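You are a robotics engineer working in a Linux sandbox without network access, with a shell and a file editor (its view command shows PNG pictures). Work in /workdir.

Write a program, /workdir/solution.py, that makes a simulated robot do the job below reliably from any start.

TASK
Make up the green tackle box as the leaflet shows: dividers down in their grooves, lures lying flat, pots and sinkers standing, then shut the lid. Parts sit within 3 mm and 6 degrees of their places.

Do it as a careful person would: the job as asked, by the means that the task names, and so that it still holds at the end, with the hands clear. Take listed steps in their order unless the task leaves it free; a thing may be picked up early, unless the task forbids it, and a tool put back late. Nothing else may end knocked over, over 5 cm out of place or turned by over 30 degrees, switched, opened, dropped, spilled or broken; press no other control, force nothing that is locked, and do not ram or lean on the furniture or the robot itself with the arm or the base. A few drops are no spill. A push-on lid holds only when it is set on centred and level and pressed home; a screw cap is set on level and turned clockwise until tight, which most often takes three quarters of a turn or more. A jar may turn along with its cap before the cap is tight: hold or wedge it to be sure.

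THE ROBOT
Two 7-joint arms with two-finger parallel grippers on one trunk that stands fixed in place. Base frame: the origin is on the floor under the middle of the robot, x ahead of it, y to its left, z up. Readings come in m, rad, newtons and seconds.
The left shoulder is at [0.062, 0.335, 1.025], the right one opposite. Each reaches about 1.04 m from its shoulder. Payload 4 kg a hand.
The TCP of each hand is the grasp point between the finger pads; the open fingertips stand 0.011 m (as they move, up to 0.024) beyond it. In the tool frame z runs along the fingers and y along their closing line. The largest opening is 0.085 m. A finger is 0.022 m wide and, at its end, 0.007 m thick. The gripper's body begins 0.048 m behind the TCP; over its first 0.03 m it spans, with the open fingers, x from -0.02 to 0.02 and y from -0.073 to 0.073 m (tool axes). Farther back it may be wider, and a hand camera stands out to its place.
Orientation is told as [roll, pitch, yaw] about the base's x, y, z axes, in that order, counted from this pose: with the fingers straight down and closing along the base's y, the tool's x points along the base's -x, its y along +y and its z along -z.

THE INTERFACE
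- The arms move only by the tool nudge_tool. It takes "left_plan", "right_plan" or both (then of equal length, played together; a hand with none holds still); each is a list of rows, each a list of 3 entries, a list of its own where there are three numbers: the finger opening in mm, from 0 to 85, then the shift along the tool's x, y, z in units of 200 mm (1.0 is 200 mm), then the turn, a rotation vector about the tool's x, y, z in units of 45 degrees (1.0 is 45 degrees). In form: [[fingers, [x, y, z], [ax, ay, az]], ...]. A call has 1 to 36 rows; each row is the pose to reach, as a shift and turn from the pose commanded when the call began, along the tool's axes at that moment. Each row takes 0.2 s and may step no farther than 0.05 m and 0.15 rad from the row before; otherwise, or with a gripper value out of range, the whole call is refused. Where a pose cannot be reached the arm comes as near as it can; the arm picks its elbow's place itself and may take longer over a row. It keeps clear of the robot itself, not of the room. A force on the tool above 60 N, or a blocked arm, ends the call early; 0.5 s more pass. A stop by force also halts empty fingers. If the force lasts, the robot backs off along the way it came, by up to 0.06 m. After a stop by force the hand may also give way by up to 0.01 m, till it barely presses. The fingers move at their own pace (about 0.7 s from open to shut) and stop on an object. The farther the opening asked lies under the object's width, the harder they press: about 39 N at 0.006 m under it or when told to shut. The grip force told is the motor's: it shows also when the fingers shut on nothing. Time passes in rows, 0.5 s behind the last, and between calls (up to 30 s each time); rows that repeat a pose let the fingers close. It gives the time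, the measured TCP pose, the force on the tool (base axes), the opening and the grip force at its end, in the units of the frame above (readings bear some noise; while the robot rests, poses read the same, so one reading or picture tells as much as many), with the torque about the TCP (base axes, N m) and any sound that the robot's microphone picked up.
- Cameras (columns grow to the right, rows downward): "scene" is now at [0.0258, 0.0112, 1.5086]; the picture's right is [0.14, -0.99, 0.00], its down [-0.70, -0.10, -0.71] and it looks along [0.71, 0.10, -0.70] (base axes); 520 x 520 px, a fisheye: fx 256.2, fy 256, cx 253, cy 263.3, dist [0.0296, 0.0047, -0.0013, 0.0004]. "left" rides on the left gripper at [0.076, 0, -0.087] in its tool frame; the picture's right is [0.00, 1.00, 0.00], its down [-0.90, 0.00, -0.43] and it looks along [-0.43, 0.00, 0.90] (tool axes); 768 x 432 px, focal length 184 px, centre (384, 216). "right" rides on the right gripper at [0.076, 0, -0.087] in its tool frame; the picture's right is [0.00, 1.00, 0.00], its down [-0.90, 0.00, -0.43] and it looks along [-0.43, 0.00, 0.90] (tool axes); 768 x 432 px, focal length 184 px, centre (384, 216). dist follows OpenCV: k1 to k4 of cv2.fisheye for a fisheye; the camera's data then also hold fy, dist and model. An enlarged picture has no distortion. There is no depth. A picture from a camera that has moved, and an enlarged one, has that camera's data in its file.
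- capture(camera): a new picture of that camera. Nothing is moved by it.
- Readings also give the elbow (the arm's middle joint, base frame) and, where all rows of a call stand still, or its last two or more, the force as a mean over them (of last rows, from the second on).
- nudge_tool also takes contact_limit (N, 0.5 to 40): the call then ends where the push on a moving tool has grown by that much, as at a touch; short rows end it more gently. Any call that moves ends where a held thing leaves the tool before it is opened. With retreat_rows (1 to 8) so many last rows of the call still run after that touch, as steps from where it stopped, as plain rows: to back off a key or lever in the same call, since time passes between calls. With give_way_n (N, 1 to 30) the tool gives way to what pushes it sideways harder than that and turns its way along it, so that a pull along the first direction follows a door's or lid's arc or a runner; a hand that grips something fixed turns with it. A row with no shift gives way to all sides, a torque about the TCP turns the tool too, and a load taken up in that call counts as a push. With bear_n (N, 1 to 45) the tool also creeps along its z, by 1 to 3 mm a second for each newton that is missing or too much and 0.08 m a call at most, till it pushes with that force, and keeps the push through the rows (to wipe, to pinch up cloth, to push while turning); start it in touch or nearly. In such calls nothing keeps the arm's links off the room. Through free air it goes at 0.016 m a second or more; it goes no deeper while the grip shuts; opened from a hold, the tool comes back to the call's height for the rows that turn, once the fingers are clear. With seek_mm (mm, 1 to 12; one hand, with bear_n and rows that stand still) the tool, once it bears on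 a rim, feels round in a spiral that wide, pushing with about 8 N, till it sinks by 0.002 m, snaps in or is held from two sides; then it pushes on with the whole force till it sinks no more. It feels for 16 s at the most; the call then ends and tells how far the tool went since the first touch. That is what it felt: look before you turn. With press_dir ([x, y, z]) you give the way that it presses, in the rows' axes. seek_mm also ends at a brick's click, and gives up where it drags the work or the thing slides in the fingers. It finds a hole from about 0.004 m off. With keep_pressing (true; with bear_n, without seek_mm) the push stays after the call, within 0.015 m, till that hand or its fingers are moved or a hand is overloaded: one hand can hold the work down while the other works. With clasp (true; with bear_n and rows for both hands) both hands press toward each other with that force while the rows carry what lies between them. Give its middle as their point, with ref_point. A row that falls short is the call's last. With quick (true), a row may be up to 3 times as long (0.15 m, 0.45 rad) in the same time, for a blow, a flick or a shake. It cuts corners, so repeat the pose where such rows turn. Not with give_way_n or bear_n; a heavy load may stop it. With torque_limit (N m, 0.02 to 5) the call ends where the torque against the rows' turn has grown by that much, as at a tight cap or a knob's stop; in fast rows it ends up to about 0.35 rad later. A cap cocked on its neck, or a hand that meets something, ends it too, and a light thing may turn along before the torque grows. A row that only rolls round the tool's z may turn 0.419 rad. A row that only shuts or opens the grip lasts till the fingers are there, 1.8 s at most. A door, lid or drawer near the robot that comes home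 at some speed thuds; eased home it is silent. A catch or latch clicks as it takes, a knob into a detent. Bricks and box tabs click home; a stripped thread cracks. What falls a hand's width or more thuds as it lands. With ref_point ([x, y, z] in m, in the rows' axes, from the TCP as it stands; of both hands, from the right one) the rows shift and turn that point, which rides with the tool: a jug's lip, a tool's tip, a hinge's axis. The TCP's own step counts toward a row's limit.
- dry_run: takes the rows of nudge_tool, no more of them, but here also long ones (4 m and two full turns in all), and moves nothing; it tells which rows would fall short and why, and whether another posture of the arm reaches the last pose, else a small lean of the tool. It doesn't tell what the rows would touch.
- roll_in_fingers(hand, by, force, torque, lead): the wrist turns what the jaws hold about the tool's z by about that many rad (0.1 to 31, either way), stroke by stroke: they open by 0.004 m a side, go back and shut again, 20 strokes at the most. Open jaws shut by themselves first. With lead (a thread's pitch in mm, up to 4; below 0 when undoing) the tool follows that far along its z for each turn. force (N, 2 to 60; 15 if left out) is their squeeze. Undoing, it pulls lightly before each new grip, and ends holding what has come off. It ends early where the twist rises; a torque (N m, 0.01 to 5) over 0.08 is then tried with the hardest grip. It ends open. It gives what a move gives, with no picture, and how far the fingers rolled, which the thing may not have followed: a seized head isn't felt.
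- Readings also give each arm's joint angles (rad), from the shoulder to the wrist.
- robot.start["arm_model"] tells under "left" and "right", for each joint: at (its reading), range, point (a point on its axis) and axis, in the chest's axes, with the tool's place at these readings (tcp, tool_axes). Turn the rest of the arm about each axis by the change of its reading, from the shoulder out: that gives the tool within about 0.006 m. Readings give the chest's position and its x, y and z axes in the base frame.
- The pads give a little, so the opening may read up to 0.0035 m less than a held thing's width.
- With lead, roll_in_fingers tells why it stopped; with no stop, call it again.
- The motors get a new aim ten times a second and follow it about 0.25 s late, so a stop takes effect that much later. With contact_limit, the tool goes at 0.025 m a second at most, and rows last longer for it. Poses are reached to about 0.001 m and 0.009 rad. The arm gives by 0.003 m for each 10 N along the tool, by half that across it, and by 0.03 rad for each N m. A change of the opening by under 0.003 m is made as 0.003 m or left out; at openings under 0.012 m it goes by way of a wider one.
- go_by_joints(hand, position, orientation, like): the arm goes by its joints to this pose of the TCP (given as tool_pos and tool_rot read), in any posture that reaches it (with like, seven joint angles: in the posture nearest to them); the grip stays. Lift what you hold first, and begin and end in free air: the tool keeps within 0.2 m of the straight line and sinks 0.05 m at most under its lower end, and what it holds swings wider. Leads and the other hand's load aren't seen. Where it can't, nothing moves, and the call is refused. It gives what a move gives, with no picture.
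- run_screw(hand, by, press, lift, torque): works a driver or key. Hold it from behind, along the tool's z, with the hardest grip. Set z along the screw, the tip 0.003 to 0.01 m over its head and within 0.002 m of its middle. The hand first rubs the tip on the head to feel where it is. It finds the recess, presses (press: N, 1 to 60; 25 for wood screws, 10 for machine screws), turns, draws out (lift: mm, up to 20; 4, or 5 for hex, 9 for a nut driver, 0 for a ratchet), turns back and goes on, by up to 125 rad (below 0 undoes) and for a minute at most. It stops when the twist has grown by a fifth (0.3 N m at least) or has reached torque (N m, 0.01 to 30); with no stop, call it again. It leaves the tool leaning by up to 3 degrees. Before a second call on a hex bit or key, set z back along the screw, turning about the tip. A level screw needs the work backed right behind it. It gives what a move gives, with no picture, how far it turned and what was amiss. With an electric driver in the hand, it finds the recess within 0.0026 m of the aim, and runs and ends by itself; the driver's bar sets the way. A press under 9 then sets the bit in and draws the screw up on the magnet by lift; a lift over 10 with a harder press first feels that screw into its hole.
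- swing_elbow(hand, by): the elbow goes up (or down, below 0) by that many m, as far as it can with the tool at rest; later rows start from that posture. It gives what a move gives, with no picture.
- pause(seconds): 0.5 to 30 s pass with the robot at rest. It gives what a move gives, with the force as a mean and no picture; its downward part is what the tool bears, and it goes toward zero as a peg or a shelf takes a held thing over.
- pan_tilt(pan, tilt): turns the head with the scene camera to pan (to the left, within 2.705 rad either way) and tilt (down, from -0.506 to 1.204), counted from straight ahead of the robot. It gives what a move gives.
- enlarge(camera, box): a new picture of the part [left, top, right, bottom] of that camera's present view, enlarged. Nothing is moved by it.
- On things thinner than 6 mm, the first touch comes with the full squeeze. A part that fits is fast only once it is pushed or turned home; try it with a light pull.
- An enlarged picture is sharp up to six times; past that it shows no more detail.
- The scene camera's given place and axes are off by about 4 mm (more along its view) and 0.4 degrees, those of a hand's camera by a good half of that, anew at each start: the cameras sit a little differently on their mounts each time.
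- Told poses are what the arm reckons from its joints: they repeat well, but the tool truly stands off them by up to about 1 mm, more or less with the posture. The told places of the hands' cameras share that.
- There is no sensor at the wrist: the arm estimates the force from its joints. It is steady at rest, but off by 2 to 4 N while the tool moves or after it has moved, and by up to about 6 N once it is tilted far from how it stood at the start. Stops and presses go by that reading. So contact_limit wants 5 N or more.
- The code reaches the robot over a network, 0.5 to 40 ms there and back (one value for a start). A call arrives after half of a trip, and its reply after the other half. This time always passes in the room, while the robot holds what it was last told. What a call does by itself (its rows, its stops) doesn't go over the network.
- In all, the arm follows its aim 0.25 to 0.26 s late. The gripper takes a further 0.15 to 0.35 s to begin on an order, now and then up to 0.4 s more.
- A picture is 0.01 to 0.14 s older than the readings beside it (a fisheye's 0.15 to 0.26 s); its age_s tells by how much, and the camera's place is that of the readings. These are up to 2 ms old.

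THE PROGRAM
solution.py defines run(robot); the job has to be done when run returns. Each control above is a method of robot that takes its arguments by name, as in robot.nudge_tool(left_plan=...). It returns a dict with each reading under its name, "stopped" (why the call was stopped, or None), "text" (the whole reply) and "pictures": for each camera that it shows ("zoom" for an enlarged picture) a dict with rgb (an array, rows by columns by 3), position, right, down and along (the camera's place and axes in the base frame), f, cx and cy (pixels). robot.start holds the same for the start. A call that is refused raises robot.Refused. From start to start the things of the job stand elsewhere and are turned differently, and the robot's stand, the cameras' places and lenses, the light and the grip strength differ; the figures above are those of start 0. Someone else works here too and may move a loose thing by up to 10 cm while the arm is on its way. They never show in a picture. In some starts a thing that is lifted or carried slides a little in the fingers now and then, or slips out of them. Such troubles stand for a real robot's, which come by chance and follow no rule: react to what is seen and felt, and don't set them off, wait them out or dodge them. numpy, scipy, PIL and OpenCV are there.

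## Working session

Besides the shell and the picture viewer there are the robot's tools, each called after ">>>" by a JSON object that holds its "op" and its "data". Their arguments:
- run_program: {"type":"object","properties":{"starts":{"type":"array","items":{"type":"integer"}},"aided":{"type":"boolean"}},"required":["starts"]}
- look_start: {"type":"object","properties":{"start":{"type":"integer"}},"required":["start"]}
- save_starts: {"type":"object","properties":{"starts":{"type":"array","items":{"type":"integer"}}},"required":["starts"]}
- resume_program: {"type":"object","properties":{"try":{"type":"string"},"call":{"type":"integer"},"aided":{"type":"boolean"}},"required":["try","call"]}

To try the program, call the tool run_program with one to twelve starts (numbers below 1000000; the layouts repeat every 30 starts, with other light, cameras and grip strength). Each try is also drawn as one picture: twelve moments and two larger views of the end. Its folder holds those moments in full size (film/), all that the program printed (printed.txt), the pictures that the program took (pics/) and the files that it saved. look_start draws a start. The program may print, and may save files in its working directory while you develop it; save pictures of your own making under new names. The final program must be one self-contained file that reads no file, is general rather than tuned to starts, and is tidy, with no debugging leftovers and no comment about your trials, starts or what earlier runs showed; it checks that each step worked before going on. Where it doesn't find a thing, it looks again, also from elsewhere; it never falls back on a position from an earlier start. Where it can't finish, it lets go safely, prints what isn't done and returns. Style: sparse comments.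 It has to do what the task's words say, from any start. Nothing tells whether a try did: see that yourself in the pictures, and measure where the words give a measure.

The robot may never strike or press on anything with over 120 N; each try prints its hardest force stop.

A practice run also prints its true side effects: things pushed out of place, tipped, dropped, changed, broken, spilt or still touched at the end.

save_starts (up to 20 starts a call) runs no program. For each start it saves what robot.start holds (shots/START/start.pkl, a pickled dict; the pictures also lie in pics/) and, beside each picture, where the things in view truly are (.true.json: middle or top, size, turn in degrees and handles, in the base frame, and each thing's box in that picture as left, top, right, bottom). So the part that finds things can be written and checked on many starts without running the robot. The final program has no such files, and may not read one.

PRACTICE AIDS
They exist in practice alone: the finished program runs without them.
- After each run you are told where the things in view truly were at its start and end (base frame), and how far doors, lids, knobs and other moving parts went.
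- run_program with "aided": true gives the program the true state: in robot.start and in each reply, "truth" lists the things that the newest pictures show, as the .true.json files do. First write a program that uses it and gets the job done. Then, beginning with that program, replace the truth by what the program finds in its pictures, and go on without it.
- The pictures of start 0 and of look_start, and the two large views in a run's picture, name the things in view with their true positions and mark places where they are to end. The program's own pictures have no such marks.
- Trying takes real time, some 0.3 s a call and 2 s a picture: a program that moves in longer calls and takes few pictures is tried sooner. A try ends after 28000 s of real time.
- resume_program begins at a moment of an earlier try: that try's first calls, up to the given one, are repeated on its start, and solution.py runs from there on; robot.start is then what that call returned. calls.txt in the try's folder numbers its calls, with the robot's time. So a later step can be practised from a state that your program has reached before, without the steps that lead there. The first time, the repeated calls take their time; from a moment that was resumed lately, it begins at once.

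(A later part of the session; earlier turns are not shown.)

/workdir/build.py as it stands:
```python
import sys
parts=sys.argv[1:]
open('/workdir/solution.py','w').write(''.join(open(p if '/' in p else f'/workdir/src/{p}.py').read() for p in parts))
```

```bash
cd /workdir && wc src/* && cat b.sh && cat src/f_job.py
```

```text
   151    755   5277 src/a_base.py
    89    644   4514 src/b_arm.py
   139   1027   7093 src/bb_things.py
   149    852   7153 src/c_see.py
   232   1652  13378 src/cc_find.py
   220   1735  13531 src/cd_stray.py
   135    761   6793 src/d_rig.py
   562   4144  31641 src/e_plan.py
   747   3658  34197 src/f_job.py
  2424  15228 123577 total
python /workdir/build.py a_base b_arm bb_things c_see cc_find cd_stray d_rig e_plan f_job "$@"


# ---------------------------------------------------------------- looking about

class Stuck(Exception):
    """The job can't be taken any further."""


class Scout:
    """Moves the hand that is at work about the table, and keeps the world up to date."""

    def __init__(self, robot):
        self.rig, self.world = Rig(robot), World()
        self.planner = Planner(self.rig, self.world)
        self.hand, self.held, self.exit = "left", None, None
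        self.doubts, self.hints, self.faces, self.tries = [], [], {}, Counter()
        self.box_in_doubt, self.box_measured = False, False

    def tool(self):
        return self.rig.tool(self.hand)

    def load(self):
        return [placed(self.held.T, self.held.kind.body)] if self.held else []

    def travel(self, hand, goal, opening=None):
        if hand != self.hand:
            self.park()
            self.hand = hand
        if opening not in (None, self.rig.asked[hand]):
            if not self.planner.may_grip(hand, opening):
                self.park()
            self.rig.grip(hand, opening)
        if np.abs(goal - self.rig.joints(hand)).max() > 0.01:
            try:
                for q in [goal] if self.world.box is None else self.planner.route(hand, goal, self.load()):
                    self.rig.swing(hand, q)
            except Blocked:
                self.planner.shunned[hand].append(goal)
                raise

    def park(self):
        self.travel(self.hand, np.append(PARKED[:6], np.clip(self.rig.joints(self.hand)[6], -1.6, 1.6)))

    def calibrate(self, hand):
        """Finds the mount of a hand's camera, against other backgrounds if the fingers don't stand out."""
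        found, q = [], self.rig.joints(hand)
        self.rig.swing(hand, PARKED + [q[0], 0, q[0], 0, 0, 0, q[6]])  # the elbow rises in its own plane, off the wall
        for roll in (np.clip(q[6], -1.6, 1.6), 0, 1.6, -1.6):
            self.travel(hand, np.append(PARKED[:6], roll))
            found.append(self.rig.calibrate(hand))
            if found[-1][0] > 0.8:
                break
        quality, self.rig.mounts[hand] = max(found, key=lambda f: f[0])
        if quality < 0.55:
            raise Stuck(f"the {hand} camera doesn't show the fingers")

    def scan(self, camera):
        """A map of the table by the head's camera, or by that of a hand held high over it."""
        tiles = [(np.array([x, y, TABLE]), half) for x, half in ((0.38, 64), (0.72, 56)) for y in (0.36, 0, -0.36)]
        if camera == "scene":
            return Scan([self.rig.overlook(place, half) for place, half in tiles])
        above = pose((0.42, 0.17 if camera == "left" else -0.17, 1.17), DOWN)
        self.travel(camera, self.rig.chains[camera].solve(above[None], 0.0)[0][0])
        scan = Scan([self.rig.look(camera, place + corners((-200, 200), (-210, 210), 0)) for place, _ in tiles])
        scan.cover(scan.views[0].blockers[:10], 3)
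        return scan

    def survey(self):
        self.park()
        for camera in ("scene",) + HANDS:
            if self.take_stock(self.scan(camera)) and self.world.rack is not None:
                return
        if self.world.box is None:
            raise Trouble("the box is not in sight")

    def take_stock(self, scan):
        world = self.world
        if world.front is None:
            world.front, world.wall = scan.table_edges()
        scan.free &= (scan.points[..., 0] > world.front) & (scan.points[..., 1] < world.wall - 0.01)
        world.cards = world.cards or scan.cards()
        scan.free &= scan.points[..., 0] < world.back()
        for card in world.cards:
            scan.cover(placed(card, CARD_BODY), 3)
        box, lid = scan.box(world.box)
        if box is None:
            return False
        if world.box is None:
            world.box, world.lid = box, lid
        if np.any(np.array(apart(box, world.box)) > [0.011, 2.5 * DEG]) or abs(lid - world.lid) > 15 * DEG:
            world.move_box(box)
            world.lid, self.box_in_doubt, self.box_measured = lid, bool(world.packed), False
        scan.cover(placed(box, BOX_OUTSIDE), 3)
        scan.cover(placed(lid_pose(box, lid), LID_OPAQUE), 2)
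        rack = scan.rack()
        if rack is not None and (world.rack is None or np.linalg.norm((rack - world.rack)[:3, 3]) > 0.03):
            world.move_rack(None)
            world.rack = rack
            world.loose += [Thing(DIVIDER, rack @ slot) for slot in RACK_SLOTS if world.missing()[DIVIDER] == len(RACK_SLOTS)]
        if world.rack is not None:
            scan.cover(placed(world.rack, block((-98, 98), (-28, 28), (0, 36))), 3)
        world.loose = [thing for thing in world.loose if thing.sure or world.racked(thing)]
        for thing in world.loose:
            scan.cover(placed(thing.T, thing.kind.body), 9)
        for kind in KINDS:
            world.loose += scan.things(kind, world.missing()[kind], self.doubts)
        return True

    def see(self, thing, reach, spin):
        """Measures a loose thing with the hand's camera; forgets it if it isn't there."""
        world, view = self.world, self.rig.look(self.hand, thing.around(reach + 6 * MM))
        T, thing.quality = refit(thing, [view], reach, spin, [world.screens(thing)])
        if thing.quality < (0.3 if thing.kind.form == "lure" or not thing.upright else 0.4):
            world.loose.remove(thing)
            self.doubts.append(thing)
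            self.suspect(thing.place)
            raise Trouble(f"the {thing.kind.name} isn't where it was")
        for other in world.loose if not thing.sure and not world.racked(thing) else ():
            if not other.sure and not world.racked(other) and other is not thing and apart(other.T, T)[0] < 0.1:
                other.T = shifted(other.T, (T - thing.T)[:3, 3])
        thing.T, thing.sure = T, True
        return view

    def see_roll(self, lure, reach, spin):
        """How far a lure is rolled off its flat. Where its eye doesn't show, that is far."""
        view = self.see(lure, reach, spin)
        roll = find_roll(lure, view)
        roll = -28 * DEG if roll is None else np.clip(roll, -28 * DEG, 28 * DEG)
        lure.rolled = not -8 * DEG < roll < 9 * DEG
        return roll

    def see_box(self, reach, views=None):
        world = self.world
        views = views or [self.rig.look(self.hand, apply(world.box, corners((-130, 130), (-68, 68), RIM)))]
        T, quality = fit(world.box, [(view, BOX_SHAPE) for view in views],
                         shifts(reach, X, Y) + shifts(2 * MM, Z) + turns(6 * reach, Z),
                         [placed(self.tool(), blocks) for blocks in self.load()])
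        if quality < 0.35 or abs(T[2, 3] - TABLE) > 5 * MM:
            raise Trouble("the box isn't where it was")
        moved, self.box_measured = self.box_measured and apart(T, world.box)[0] > 6 * MM, True
        world.move_box(T)
        if moved:
            self.box_in_doubt = bool(world.packed)
            raise Trouble("the box has moved")

    def see_rack(self):
        world = self.world
        view = self.rig.look(self.hand, apply(world.rack, corners((-120, 120), (-45, 45), 16)))
        dividers = [(apply(inverse(world.rack) @ thing.T, cloud), cue)
                    for thing in filter(world.racked, world.loose) for cloud, cue in DIVIDER.shape[:1]]
        T, quality = fit(world.rack, [(view, RACK_SHAPE + dividers)], shifts(18 * MM, X, Y) + turns(5 * DEG, Z))
        world.move_rack(T if quality > 0.3 else None)
        if world.rack is None:
            raise Trouble("the rack isn't where it was")

    def see_lid(self, angles):
        world = self.world
        view = self.rig.look(self.hand, np.vstack([apply(lid_pose(world.box, angle), corners((-130, 130), (-135, 0), 0))
                                                   for angle in angles]))
        angle, quality = find_lid(world.box, [view], angles)
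        if quality > 0.25:
            world.lid = angle

    def suspect(self, place):
        """Notes a place where something may have come to lie."""
        self.hints.append(np.append(place[:2], TABLE + 0.01))
        self.box_in_doubt |= self.world.off_box(place) < 0.08

    def look_round(self, place, region, distance=0.1):
        """Pictures of a region from four sides."""
        hand, postures = self.planner.lookout(place, distance)
        views = []
        for q in postures[::-1] if hand and self.rig.joints(hand)[6] > 0 else postures:
            self.travel(hand, q, 85)
            views.append(self.rig.look(hand, region))
        return views

    def puzzling(self, thing):
        """Whether it takes a close look to tell which way up a thing is."""
        return not thing.upright or thing.kind in self.faces or thing.kind is DIVIDER and not self.world.racked(thing)

    def pick_out(self, views, place):
        """Adds what is missing, as far as the pictures show it; what isn't in a seat gets a closer look."""
        world = self.world

        def credible(thing):
            return sum(other.kind is thing.kind and np.linalg.norm(other.place - thing.place) < 4 * MM for other in self.doubts) < 3

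        while found := [thing for kind in world.missing()
                        for thing in list(filter(credible, locate(kind, views, place, 0.17, world)))[:1]]:
            thing = max(found, key=lambda thing: thing.quality)
            if thing.quality < 0.7 or self.puzzling(thing):
                thing = self.examine(thing, views)
            if thing:
                world.loose.append(thing)

    def examine(self, thing, views):
        """The thing as it lies by close pictures from all round, or None if it isn't there."""
        close = self.look_round(thing.place, thing.around(0.02), 0.07)
        if not close:
            return thing
        views = (views[-4:] if self.world.veiled(thing.place) else []) + [self.rig.look(self.hand, thing.around(0.13))]
        for again in locate(thing.kind, close + views, thing.place, 0.024, self.world):
            if again.kind is DIVIDER:
                again.T = righted(again, close, [self.world.screens()])
            if again.kind in self.faces:
                patterns = [speckles(again, view, self.world.screens()) for view in close]
                again.flipped = max(itertools.starmap(likeness, itertools.product(self.faces[again.kind], patterns))) < 0.36
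            return again
        self.doubts += [thing] * 3

    def confirm(self, thing):
        """Takes a close look at a thing that the survey didn't show well."""
        self.world.loose.remove(thing)
        thing = self.examine(thing, [])
        if thing is None:
            return self.survey()
        thing.sure = True
        self.world.loose.append(thing)

    def search(self, place):
        views = self.look_round(place, place + corners((-120, 120), (-120, 120), 0))
        if views:
            self.pick_out(views, place)
        for thing in self.world.strays():
            self.book(thing)

    def inspect(self):
        """Checks every part in the box, and finds what has strayed into it."""
        world = self.world
        middle = apply(world.box, 0.02 * Z)
        views = self.look_round(middle, apply(world.box, corners((-150, 150), (-90, 90), (0, RIM))))
        if not views:
            raise Stuck("the box is out of reach")
        self.see_box(14 * MM, views)
        world.loose = [thing for thing in world.loose if thing not in world.strays()]
        for slot in list(world.packed):
            part = world.unpack(slot)
            screens = [world.screens(part)]
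            T, part.quality = refit(part, views, 5 * MM, 6 * DEG, screens, 4 * MM * (part.kind is DIVIDER))
            if part.quality > (0.4 if part.kind.form == "lure" else 0.58):
                part.T = part.T if part.kind.form == "lure" and np.all(np.array(apart(T, part.T)) < [3 * MM, 4 * DEG]) else T
            elif share_in_view(part, views, screens) > 0.3:
                world.loose.remove(part)
                self.hints.append(part.place)
        self.pick_out(views, middle)
        for thing in world.strays():
            self.book(thing)
        self.box_in_doubt = False

    def book(self, thing, tries=0):
        """Counts a thing as packed if it sits in a seat; the more tries it has taken, the less is asked."""
        slot, seat = self.world.seating(thing)
        off, askew = apart(seat, thing.T)
        slack = np.interp(max(tries, self.tries["pack", slot]), [2, 5, 9], [2.2, 3, 6]) + (thing.kind is DIVIDER)
        if off < slack * MM and askew < 2 * slack * DEG and not (thing.rolled or thing.flipped):
            self.world.pack(thing, slot)
        return thing not in self.world.loose


# ---------------------------------------------------------------- handling things

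class Handler(Scout):
    """Takes things and puts them down, rolls lures flat, draws the box and shuts it."""

    def __init__(self, robot):
        super().__init__(robot)
        self.hold, self.grasp, self.drawn = None, None, np.zeros(3)

    def enter(self, stance):
        self.travel(stance.hand, stance.q, None if self.held else stance.opening)
        self.exit = self.tool()[:3, 3], unit(stance.lift)

    def leave(self):
        if self.exit:
            (place, way), self.exit = self.exit, None
            left = (place - self.tool()[:3, 3]) @ way
            for length, stride in ((min(left, 0.025), 0.008), (left - 0.025, 0.02)):
                if length > MM:
                    self.rig.nudge(self.hand, length * way, stride)

    def pinch(self, T, stance):
        """Goes in from close by and shuts the fingers on what is at T."""
        rig, hand, hold = self.rig, self.hand, stance.hold
        hold.price += 1.5  # stays on a hold that fails
        rig.settle(hand, shifted(T @ hold.tool, 0.3 * stance.lift), 0.6 * MM)
        rig.approach(hand, T @ hold.tool, 0.008)
        rig.settle(hand, T @ hold.tool, 0.5 * MM)
        asked = max(0, hold.width - hold.squeeze)
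        if not asked + 0.5 + hold.squeeze / 8 < rig.grip(hand, asked) < hold.width + 4:
            rig.grip(hand, stance.opening)
            raise Trouble("the fingers didn't get the hold they were after")
        hold.price -= 1.5

    def take(self, thing, stance):
        """Lifts a thing, unless the close look calls for another plan."""
        thing.T = stance.T
        self.enter(stance)
        if self.world.racked(thing):
            self.see_rack()
        views = [self.see(thing, (8 if thing.sure or self.world.racked(thing) else 22) * MM, 15 * DEG)]
        if not self.planner.fits(thing, stance):
< truncated lines 315-414 >
...t / MM), (180, 150, 210)), 0, lure)
        if stance is None:
            lure.rolled = False
            return False
        hand = stance.hand

        def tips(above):
            return shifted(lure.T @ stance.hold.tool, above * Z)

        self.enter(stance)
        self.see(lure, 14 * MM, 15 * DEG)
        for stroke in range(7):
            rig.approach(hand, tips(14 * MM))
            roll = self.see_roll(lure, 5 * MM, 4 * DEG)
            if not lure.rolled or stroke == 6:
                break
            rig.settle(hand, tips(8 * MM), 0.6 * MM)
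            rig.slide(hand, tips(-5 * MM), 0.003, touch=5)
            rig.nudge(hand, -0.8 * MM * Z)
            gone = 0
            for _ in range(3):
                way = np.clip(gone + (roll + DEG) * height, -9 * MM, 9 * MM) - gone
                rig.nudge(hand, way * lure.T[:3, 1], 2 * MM)
                lure.T, gone = shifted(lure.T, way / 2 * lure.T[:3, 1]), gone + way
                roll = self.see_roll(lure, 5 * MM, 4 * DEG)
                if abs(roll + DEG) < 1.2 * DEG or abs(gone) > 8.9 * MM:
                    break
            rig.nudge(hand, 4 * MM * Z, MM)
        lure.rolled = False
        self.leave()
        return stroke > 0

    def coax(self, thing, stance, way):
        """Draws a thing along under the shut fingertips, then finds it again."""
        rig, hand, before = self.rig, stance.hand, thing.place
        self.enter(stance)
        if self.world.off_box(before) < 0:
            self.see_box(14 * MM)
        self.see(thing, 5 * MM, 8 * DEG)
        tips = shifted(stance.T @ stance.hold.tool, thing.place - before)
        self.world.loose.remove(thing)
        self.suspect(thing.place + way / 2)
        rig.settle(hand, shifted(tips, 0.025 * Z), 0.6 * MM)
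        if rig.slide(hand, shifted(tips, -8 * MM * Z), 4 * MM, touch=5):
            rig.nudge(hand, way, 3 * MM, touch=12)
        rig.nudge(hand, 5 * MM * Z, 2 * MM)
        self.leave()

    def draw_box(self, by):
        stance = self.planner.touch(self.world.box, wall_holds(), 8)
        if stance is None:
            raise Stuck("the box is out of reach")
        self.enter(stance)
        self.see_box(14 * MM)
        self.rig.approach(self.hand, shifted(self.world.box @ stance.hold.tool, 0.35 * stance.lift))
        self.see_box(2 * MM)
        self.pinch(self.world.box, stance)
        try:
            self.rig.approach(self.hand, shifted(self.tool(), by), 4 * MM)
        finally:
            self.rig.grip(self.hand, stance.opening)
        self.world.move_box(shifted(self.world.box, by))
        self.drawn, self.box_measured = self.drawn + by, False
        self.leave()
        self.survey()

    def lower_lid(self, hand, q, style):
        rig, world = self.rig, self.world
        self.travel(hand, q, LID_OPENING)
        self.see_box(14 * MM)
        self.see_lid([world.lid])
        path = lid_path(world.box, world.lid, *style)
        self.exit = self.tool()[:3, 3], Z
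        rig.approach(hand, shifted(path[0], 0.03 * Z))
        rig.approach(hand, path[0], 0.008)
        rig.follow(hand, path[1:])
        rig.nudge(hand, -0.012 * world.box[:3, 1], 2 * MM)
        self.exit = self.tool()[:3, 3] + 0.08 * Z, Z
        self.leave()
        self.see_lid([3 * DEG, world.lid])

    def latch(self):
        """Presses the lid's edge down until it stays there; tells whether it does."""
        stance = self.planner.touch(self.world.box, fingertips((0, -55, 54), range(0, 360, 90)), 0)
        if stance is None:
            raise Stuck("the lid's catch is out of reach")
        self.enter(stance)

        def press(force):
            T = self.world.box @ stance.hold.tool
            self.rig.approach(self.hand, shifted(T, -6 * MM * Z))
            if not self.rig.slide(self.hand, shifted(T, -0.04 * Z), 4 * MM, touch=force):
                raise Trouble("the lid isn't where it was")
            return 54 + (self.tool() - T)[2, 3] / MM

        for force in (14, 22, 31, 40):
            press(force)
            if "click" in self.rig.now["text"] or press(5) < 38.5:
                break
        shut = press(5) < 39
        self.leave()
        return shut


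# ---------------------------------------------------------------- the job

LEEWAY = 0.046


class Job(Handler):
    """Chooses each next step from what is known of the table."""

    def __init__(self, robot):
        super().__init__(robot)
        self.order = list(range(len(LEAFLET)))
        self.places, self.prepared, self.checked, self.shut = [], False, False, False

    def run(self):
        for hand in HANDS:
            self.calibrate(hand)
        upset = True
        while not self.shut:
            try:
                if upset:
                    self.regroup()
                upset = False
                self.step()
            except Trouble as trouble:
                print(f"Looking again: {trouble}")
                self.count("get on", None, 40)
                upset = True

    def regroup(self):
        if self.held:
            self.rig.grip(self.hand, self.rig.asked[self.hand])
            if not self.holding():
                self.held = None
                self.suspect(self.tool()[:3, 3])
                self.hold.price += 2 * (self.tries["slip", self.hold] > 0)
                self.tries["slip", self.hold] += 1
        self.checked = False
        self.leave()
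        self.survey()

    def step(self):
        world = self.world
        rolled = [thing for thing in world.loose if thing.rolled]
        flipped = [thing for thing in world.loose if thing.flipped and thing.tilt < 15 * DEG and thing not in world.strays()]
        vague = [thing for thing in world.loose if not (thing.sure or world.racked(thing))
                 and (thing.quality < 0.6 or self.puzzling(thing))]
        if not world.missing() and not vague:
            self.hints, self.places = [], []
        if self.held:
            self.set_down()
        elif world.lid < 20 * DEG:
            self.finish()
        elif self.box_in_doubt:
            self.inspect()
        elif vague:
            self.count("make things out", None, 40)
            self.confirm(vague[0])
        elif flipped:
            self.turn_over(flipped[0])
        elif rolled:
            self.count("flatten", rolled[0].kind, 10)
            self.flatten(rolled[0])
            self.book(rolled[0])
        elif world.strays() and not self.hints:
            self.clear(max(world.strays(), key=lambda thing: thing.place[2]))
        elif world.missing():
            self.hunt()
        elif not self.prepared:
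            self.prepare()
        elif world.due():
            self.pack()
        elif np.linalg.norm(self.drawn) > LEEWAY:
            self.draw_box(-self.drawn)
        elif not self.checked:
            self.check()
        else:
            self.count("shut the lid", None, 5)
            way = self.planner.lid_way()
            self.lower_lid(*way) if way else self.make_room(Planner.lid_way, -X)

    def prepare(self):
        """While the box is empty, draws it a little, if that frees what lies under its lid or brings it into reach."""
        world = self.world
        covered = [thing for thing in world.loose if world.off_box(thing.place) < 0.17 and not self.planner.gets(thing)]
        self.prepared = True
        toward = unit((world.box[:3, 3] - covered[0].place) * [1, 1, 0]) if covered else -X
        if covered or not self.planner.reaches_all():
            with contextlib.suppress(Stuck):
                self.make_room(lambda planner: all(map(planner.gets, covered)) and planner.reaches_all(), toward, LEEWAY)

    def open_slots(self):
        """The slots that may be filled now."""
        stage = next((stage for stage in STAGES if set(stage) - set(self.world.packed)), ())
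        return [slot for slot in self.order if slot in stage and slot not in self.world.packed]

    def fill(self, move, slot):
        self.count("pack", slot, 10)
        self.checked = False
        self.carry(move)

    def pack(self):
        world, planner, slots = self.world, self.planner, self.open_slots()
        reached = list(filter(planner.reaches, slots))
        if not reached:
            return self.make_room(lambda planner: planner.reaches(slots[0]), -X)
        for slot in reached:
            things = [thing for thing in world.loose if thing.kind is LEAFLET[slot][0]]
            if move := cheapest(planner.pack(thing, slot) for thing in things):
                return self.fill(move, slot)
            if self.tries["relay", slot] < 6 and (move := next(filter(None, map(planner.relay, things)), None)):
                self.tries["relay", slot] += 1
                return self.carry(move)
            self.order.append(self.order.pop(self.order.index(slot)))
        self.fetch(things[0])

    def make_room(self, helps, toward, most=0.15):
        """Draws the box to a place where the next step can be done."""
        self.count("make room", None, 6)
        for T in self.planner.box_places(toward, most):
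            if helps(self.planner.supposing(box=T)):
                return self.draw_box((T - self.world.box)[:3, 3])
        raise Stuck("the next step is out of reach")

    def clear(self, stray):
        """Moves a stray to its seat or out of the box; what keeps the fingers from it comes out first."""
        world, planner = self.world, self.planner
        slot, seat = world.seating(stray)
        off, askew = apart(seat, stray.T)
        near = stray.fit and stray.kind is not DIVIDER and off < 0.024 and askew < 40 * DEG and not hidden(
            apply(seat, stray.kind.middle), stray.place[None], world.parts(stray))[0]
        self.checked = False
        if near and stray.kind.form == "lure" and stray.rolled is None:
            self.flatten(stray)
            return self.book(stray)
        stance = near and self.tries["pack", slot] < 6 and planner.shove(stray, seat)
        if stance:
            self.count("pack", slot, 10)
            return self.shove(stray, stance)
        move = (near or slot in self.open_slots()) and planner.pack(stray, slot)
        if move:
            return self.fill(move, slot)
        if near and self.tries["pack", slot] < 5 and self.book(stray, 5):
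            self.tries["pack", slot] = 5
            return
        self.count("clear the box", None, 40)
        self.box_in_doubt = True
        move = next(filter(None, map(planner.relay, [stray] + [thing for thing in world.strays() if thing is not stray])), None)
        if move:
            return self.carry(move)
        by = (seat - stray.T)[:3, 3] * [1, 1, 0] if near else world.to_open(stray)
        stroke = np.linalg.norm(by) > 2 * MM and self.tries["coax", stray.kind] % 6 < 5 and planner.stroke(stray, by)
        self.tries["coax", stray.kind] += 1
        if stroke:
            return self.coax(stray, *stroke)
        row = np.sign(apply(inverse(world.box), stray.place)[1])
        for slot in sorted(world.packed, key=lambda slot: np.linalg.norm(world.part(slot).place - stray.place) + (LEAFLET[slot][1] != row)):
            part = world.unpack(slot)
            move = planner.relay(part) if np.linalg.norm(part.place - stray.place) < 0.08 else None
            if move:
                return self.carry(move)
            self.book(part)
        if not self.tries["coax", stray.kind] % 6 == 0:
            raise Stuck(f"the {stray.kind.name} can't be got out of the box")

    def turn_over(self, lure):
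        """A lure on its edge is rolled flat and looked at again; one on its wrong side is turned over."""
        self.tries["turn over", lure.kind] += 1
        if self.tries["turn over", lure.kind] > 12:
            lure.flipped = False
        elif lure.rolled is None:
            lure.sure = not self.flatten(lure)
        elif move := self.planner.overturn(lure):
            self.carry(move)
        else:
            self.fetch(lure)

    def fetch(self, thing):
        """Gets a thing that can't be taken as it should be into the open: by hand, or by drawing the box away."""
        planner = self.planner
        self.count("get at a part", thing.kind, 16)
        if move := planner.relay(thing):
            return self.carry(move)
        for way in planner.ways_out(thing) if not self.world.racked(thing) and self.tries["get at a part", thing.kind] % 4 else ():
            if stance := thing.upright and thing.kind is not DIVIDER and planner.shove(thing, shifted(thing.T, way)):
                return self.shove(thing, stance, way)
            if stroke := planner.stroke(thing, way):
                return self.coax(thing, *stroke)
        self.make_room(lambda planner: planner.relay(thing), unit(self.world.box[:3, 3] - thing.place))

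    def hunt(self):
        """Looks for what is missing: where it was lost, in and behind the box, in the rack, then all over."""
        world = self.world
        if self.hints:
            self.places.insert(0, self.hints.pop())
        if not self.places:
            self.count("find everything", None, 3)
            self.box_in_doubt, self.doubts = True, []
            self.places = [*([world.rack[:3, 3]] if world.rack is not None and world.missing()[DIVIDER] else []),
                           *apply(world.box, corners((-70, 70), 170, 10)),
                           *grid(np.arange(world.front + 0.09, 0.8, 0.19), np.arange(world.wall - 0.1, -0.65, -0.2), [TABLE + 0.01])]
        else:
            self.search(self.places.pop(0))

    def check(self):
        """The last look into the box, with a close one at each lure."""
        self.count("check", None, 12)
        self.inspect()
        self.checked = not self.world.due()
        for slot in [slot for slot in self.world.packed if LEAFLET[slot][0].form == "lure"] * self.checked:
            lure = self.world.unpack(slot)
            if self.flatten(lure) and self.tries["check", None] < 5:
                self.checked = False
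            self.see_box(3 * MM)
            self.book(lure)

    def finish(self):
        for thing in self.world.strays():
            self.book(thing)
        if self.world.due():
            raise Stuck("the lid has fallen shut")
        self.count("latch the lid", None, 3)
        self.shut = self.latch()

    def withdraw(self):
        """Lets go of whatever is held, low over the table, and takes the hands away."""
        for action in (self.leave, lambda: self.held and self.set_down(), self.leave, self.park):
            try:
                action()
            except (Trouble, Stuck) as trouble:
                print(f"While withdrawing: {trouble}")


def run(robot):
    job = Job(robot)
    try:
        job.run()
    except (Stuck, Trouble) as reason:
        left = [LEAFLET[slot][0].name for slot in job.world.due()] + ["shutting the lid"]
        print(f"Stopped: {reason}. Not done: {', '.join(left)}.")
    job.withdraw()
    if job.shut:
        print("The tackle box is made up and shut.")
```

```bash
cd /workdir && sed -n 305,420p src/f_job.py
```

```text
        views.append(self.see(thing, 3 * MM, 3 * DEG))
        if thing.kind.form == "lure" and thing.kind not in self.faces:
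            self.faces[thing.kind] = [speckles(thing, view, self.world.screens(thing)) for view in views]
        thing.sure = False
        self.pinch(thing.T, stance)
        self.world.loose.remove(thing)
        self.held, self.hold = Thing(thing.kind, inverse(self.tool()) @ thing.T), stance.hold
        self.grasp, self.held.flipped = self.rig.width(self.hand), thing.flipped
        self.leave()

    def count(self, what, which, most):
        self.tries[what, which] += 1
        if self.tries[what, which] > most:
            raise Stuck(f"too many tries to {what}")

    def holding(self):
        return self.held is not None and self.rig.width(self.hand) > self.rig.asked[self.hand] + 0.5 + self.hold.squeeze / 8

    def put(self, stance):
        rig, world, hand, held = self.rig, self.world, self.hand, self.held
        boxed, local = world.off_box(stance.T[:3, 3]) < 0, inverse(world.box) @ stance.T
        drop = boxed * stance.hold.drop

        def goal(above):
            return shifted(world.box @ local if boxed else stance.T, above * Z) @ inverse(held.T)

        self.enter(stance)
        if boxed:
            self.see_box(14 * MM)
            rig.approach(hand, goal(0.037 - drop))
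            self.see_box(2 * MM)
            if abs(rig.width(hand) - self.grasp) > 0.9:
                raise Trouble(f"the {held.kind.name} has shifted in the fingers")
        rig.settle(hand, goal(0.035 - drop if boxed else 0.016))
        touched = rig.slide(hand, goal(-0.5 * MM if boxed else -3 * MM), 0.008, touch=7)
        short = self.tool()[2, 3] - goal(0)[2, 3]
        if touched and boxed and short > (5 if held.kind is SINKER else 20) * MM:
            self.box_in_doubt = True
            raise Trouble(f"something is in the {held.kind.name}'s way")
        self.box_in_doubt |= boxed and short > 2 * MM
        if not self.holding():
            raise Trouble(f"the {held.kind.name} has slipped")
        thing = Thing(held.kind, goal(-drop) @ held.T, sure=not held.flipped)
        self.held = None
        world.loose.append(thing)
        rig.grip(hand, stance.opening)
        self.leave()
        if thing.sure:
            self.verify(thing)

    def carry(self, move):
        self.take(move.thing, move.pick)
        if self.held:
            self.put(move.put)

    def shove(self, thing, stance, way=None):
        """Pinches a thing and slides it along a way on the table or, with none given, to its seat."""
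        rig, hand, thing.T = self.rig, stance.hand, stance.T
        self.enter(stance)
        self.see_box(14 * MM) if way is None else self.see(thing, 8 * MM, 15 * DEG)
        rig.approach(hand, shifted(thing.T @ stance.hold.tool, 0.35 * stance.lift))
        if way is None:
            self.see_box(2 * MM)
        self.see(thing, 4 * MM, 6 * DEG)
        if self.planner.fits(thing, stance):
            self.pinch(thing.T, stance)
            thing.T = self.world.seating(thing)[1] if way is None else shifted(thing.T, way)
            try:
                rig.approach(hand, thing.T @ stance.hold.tool, 3 * MM)
                rig.settle(hand, thing.T @ stance.hold.tool, 0.5 * MM)
            finally:
                rig.grip(hand, stance.opening)
        self.leave()
        self.verify(thing)

    def verify(self, thing):
        """Measures a thing that has just been let go."""
        boxed = self.world.off_box(thing.place) < 0
        if boxed:
            self.see_box(3 * MM)
        (self.see_roll if thing.kind.form == "lure" else self.see)(thing, (6 if boxed else 12) * MM, 12 * DEG)
        self.box_in_doubt |= boxed and thing.kind.round and thing.quality < 0.6
        self.book(thing)

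    def set_down(self):
        """Puts the held thing on the table, where it can be taken anew."""
        here, fixed = copy.copy(self.held), self.world.obstacles()
        here.T = self.tool() @ here.T
        for targets in self.planner.rests(here):
            stance = self.planner.puts(here.kind, self.hold, targets, fixed).get(self.hand)
            if stance:
                return self.put(stance)
        raise Stuck(f"no room to put the {here.kind.name} down")

    def flatten(self, lure):
        """Rolls a lure onto its flat under the shut fingertips, if need be; tells whether it was."""
        rig, height = self.rig, lure.kind.height
        stance = self.planner.touch(lure.T, fingertips((10, 0, height / MM), (180, 150, 210)), 0, lure)
        if stance is None:
            lure.rolled = False
            return False
        hand = stance.hand

        def tips(above):
            return shifted(lure.T @ stance.hold.tool, above * Z)

        self.enter(stance)
        self.see(lure, 14 * MM, 15 * DEG)
        for stroke in range(7):
            rig.approach(hand, tips(14 * MM))
            roll = self.see_roll(lure, 5 * MM, 4 * DEG)
            if not lure.rolled or stroke == 6:
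                break
            rig.settle(hand, tips(8 * MM), 0.6 * MM)
            rig.slide(hand, tips(-5 * MM), 0.003, touch=5)
            rig.nudge(hand, -0.8 * MM * Z)
```

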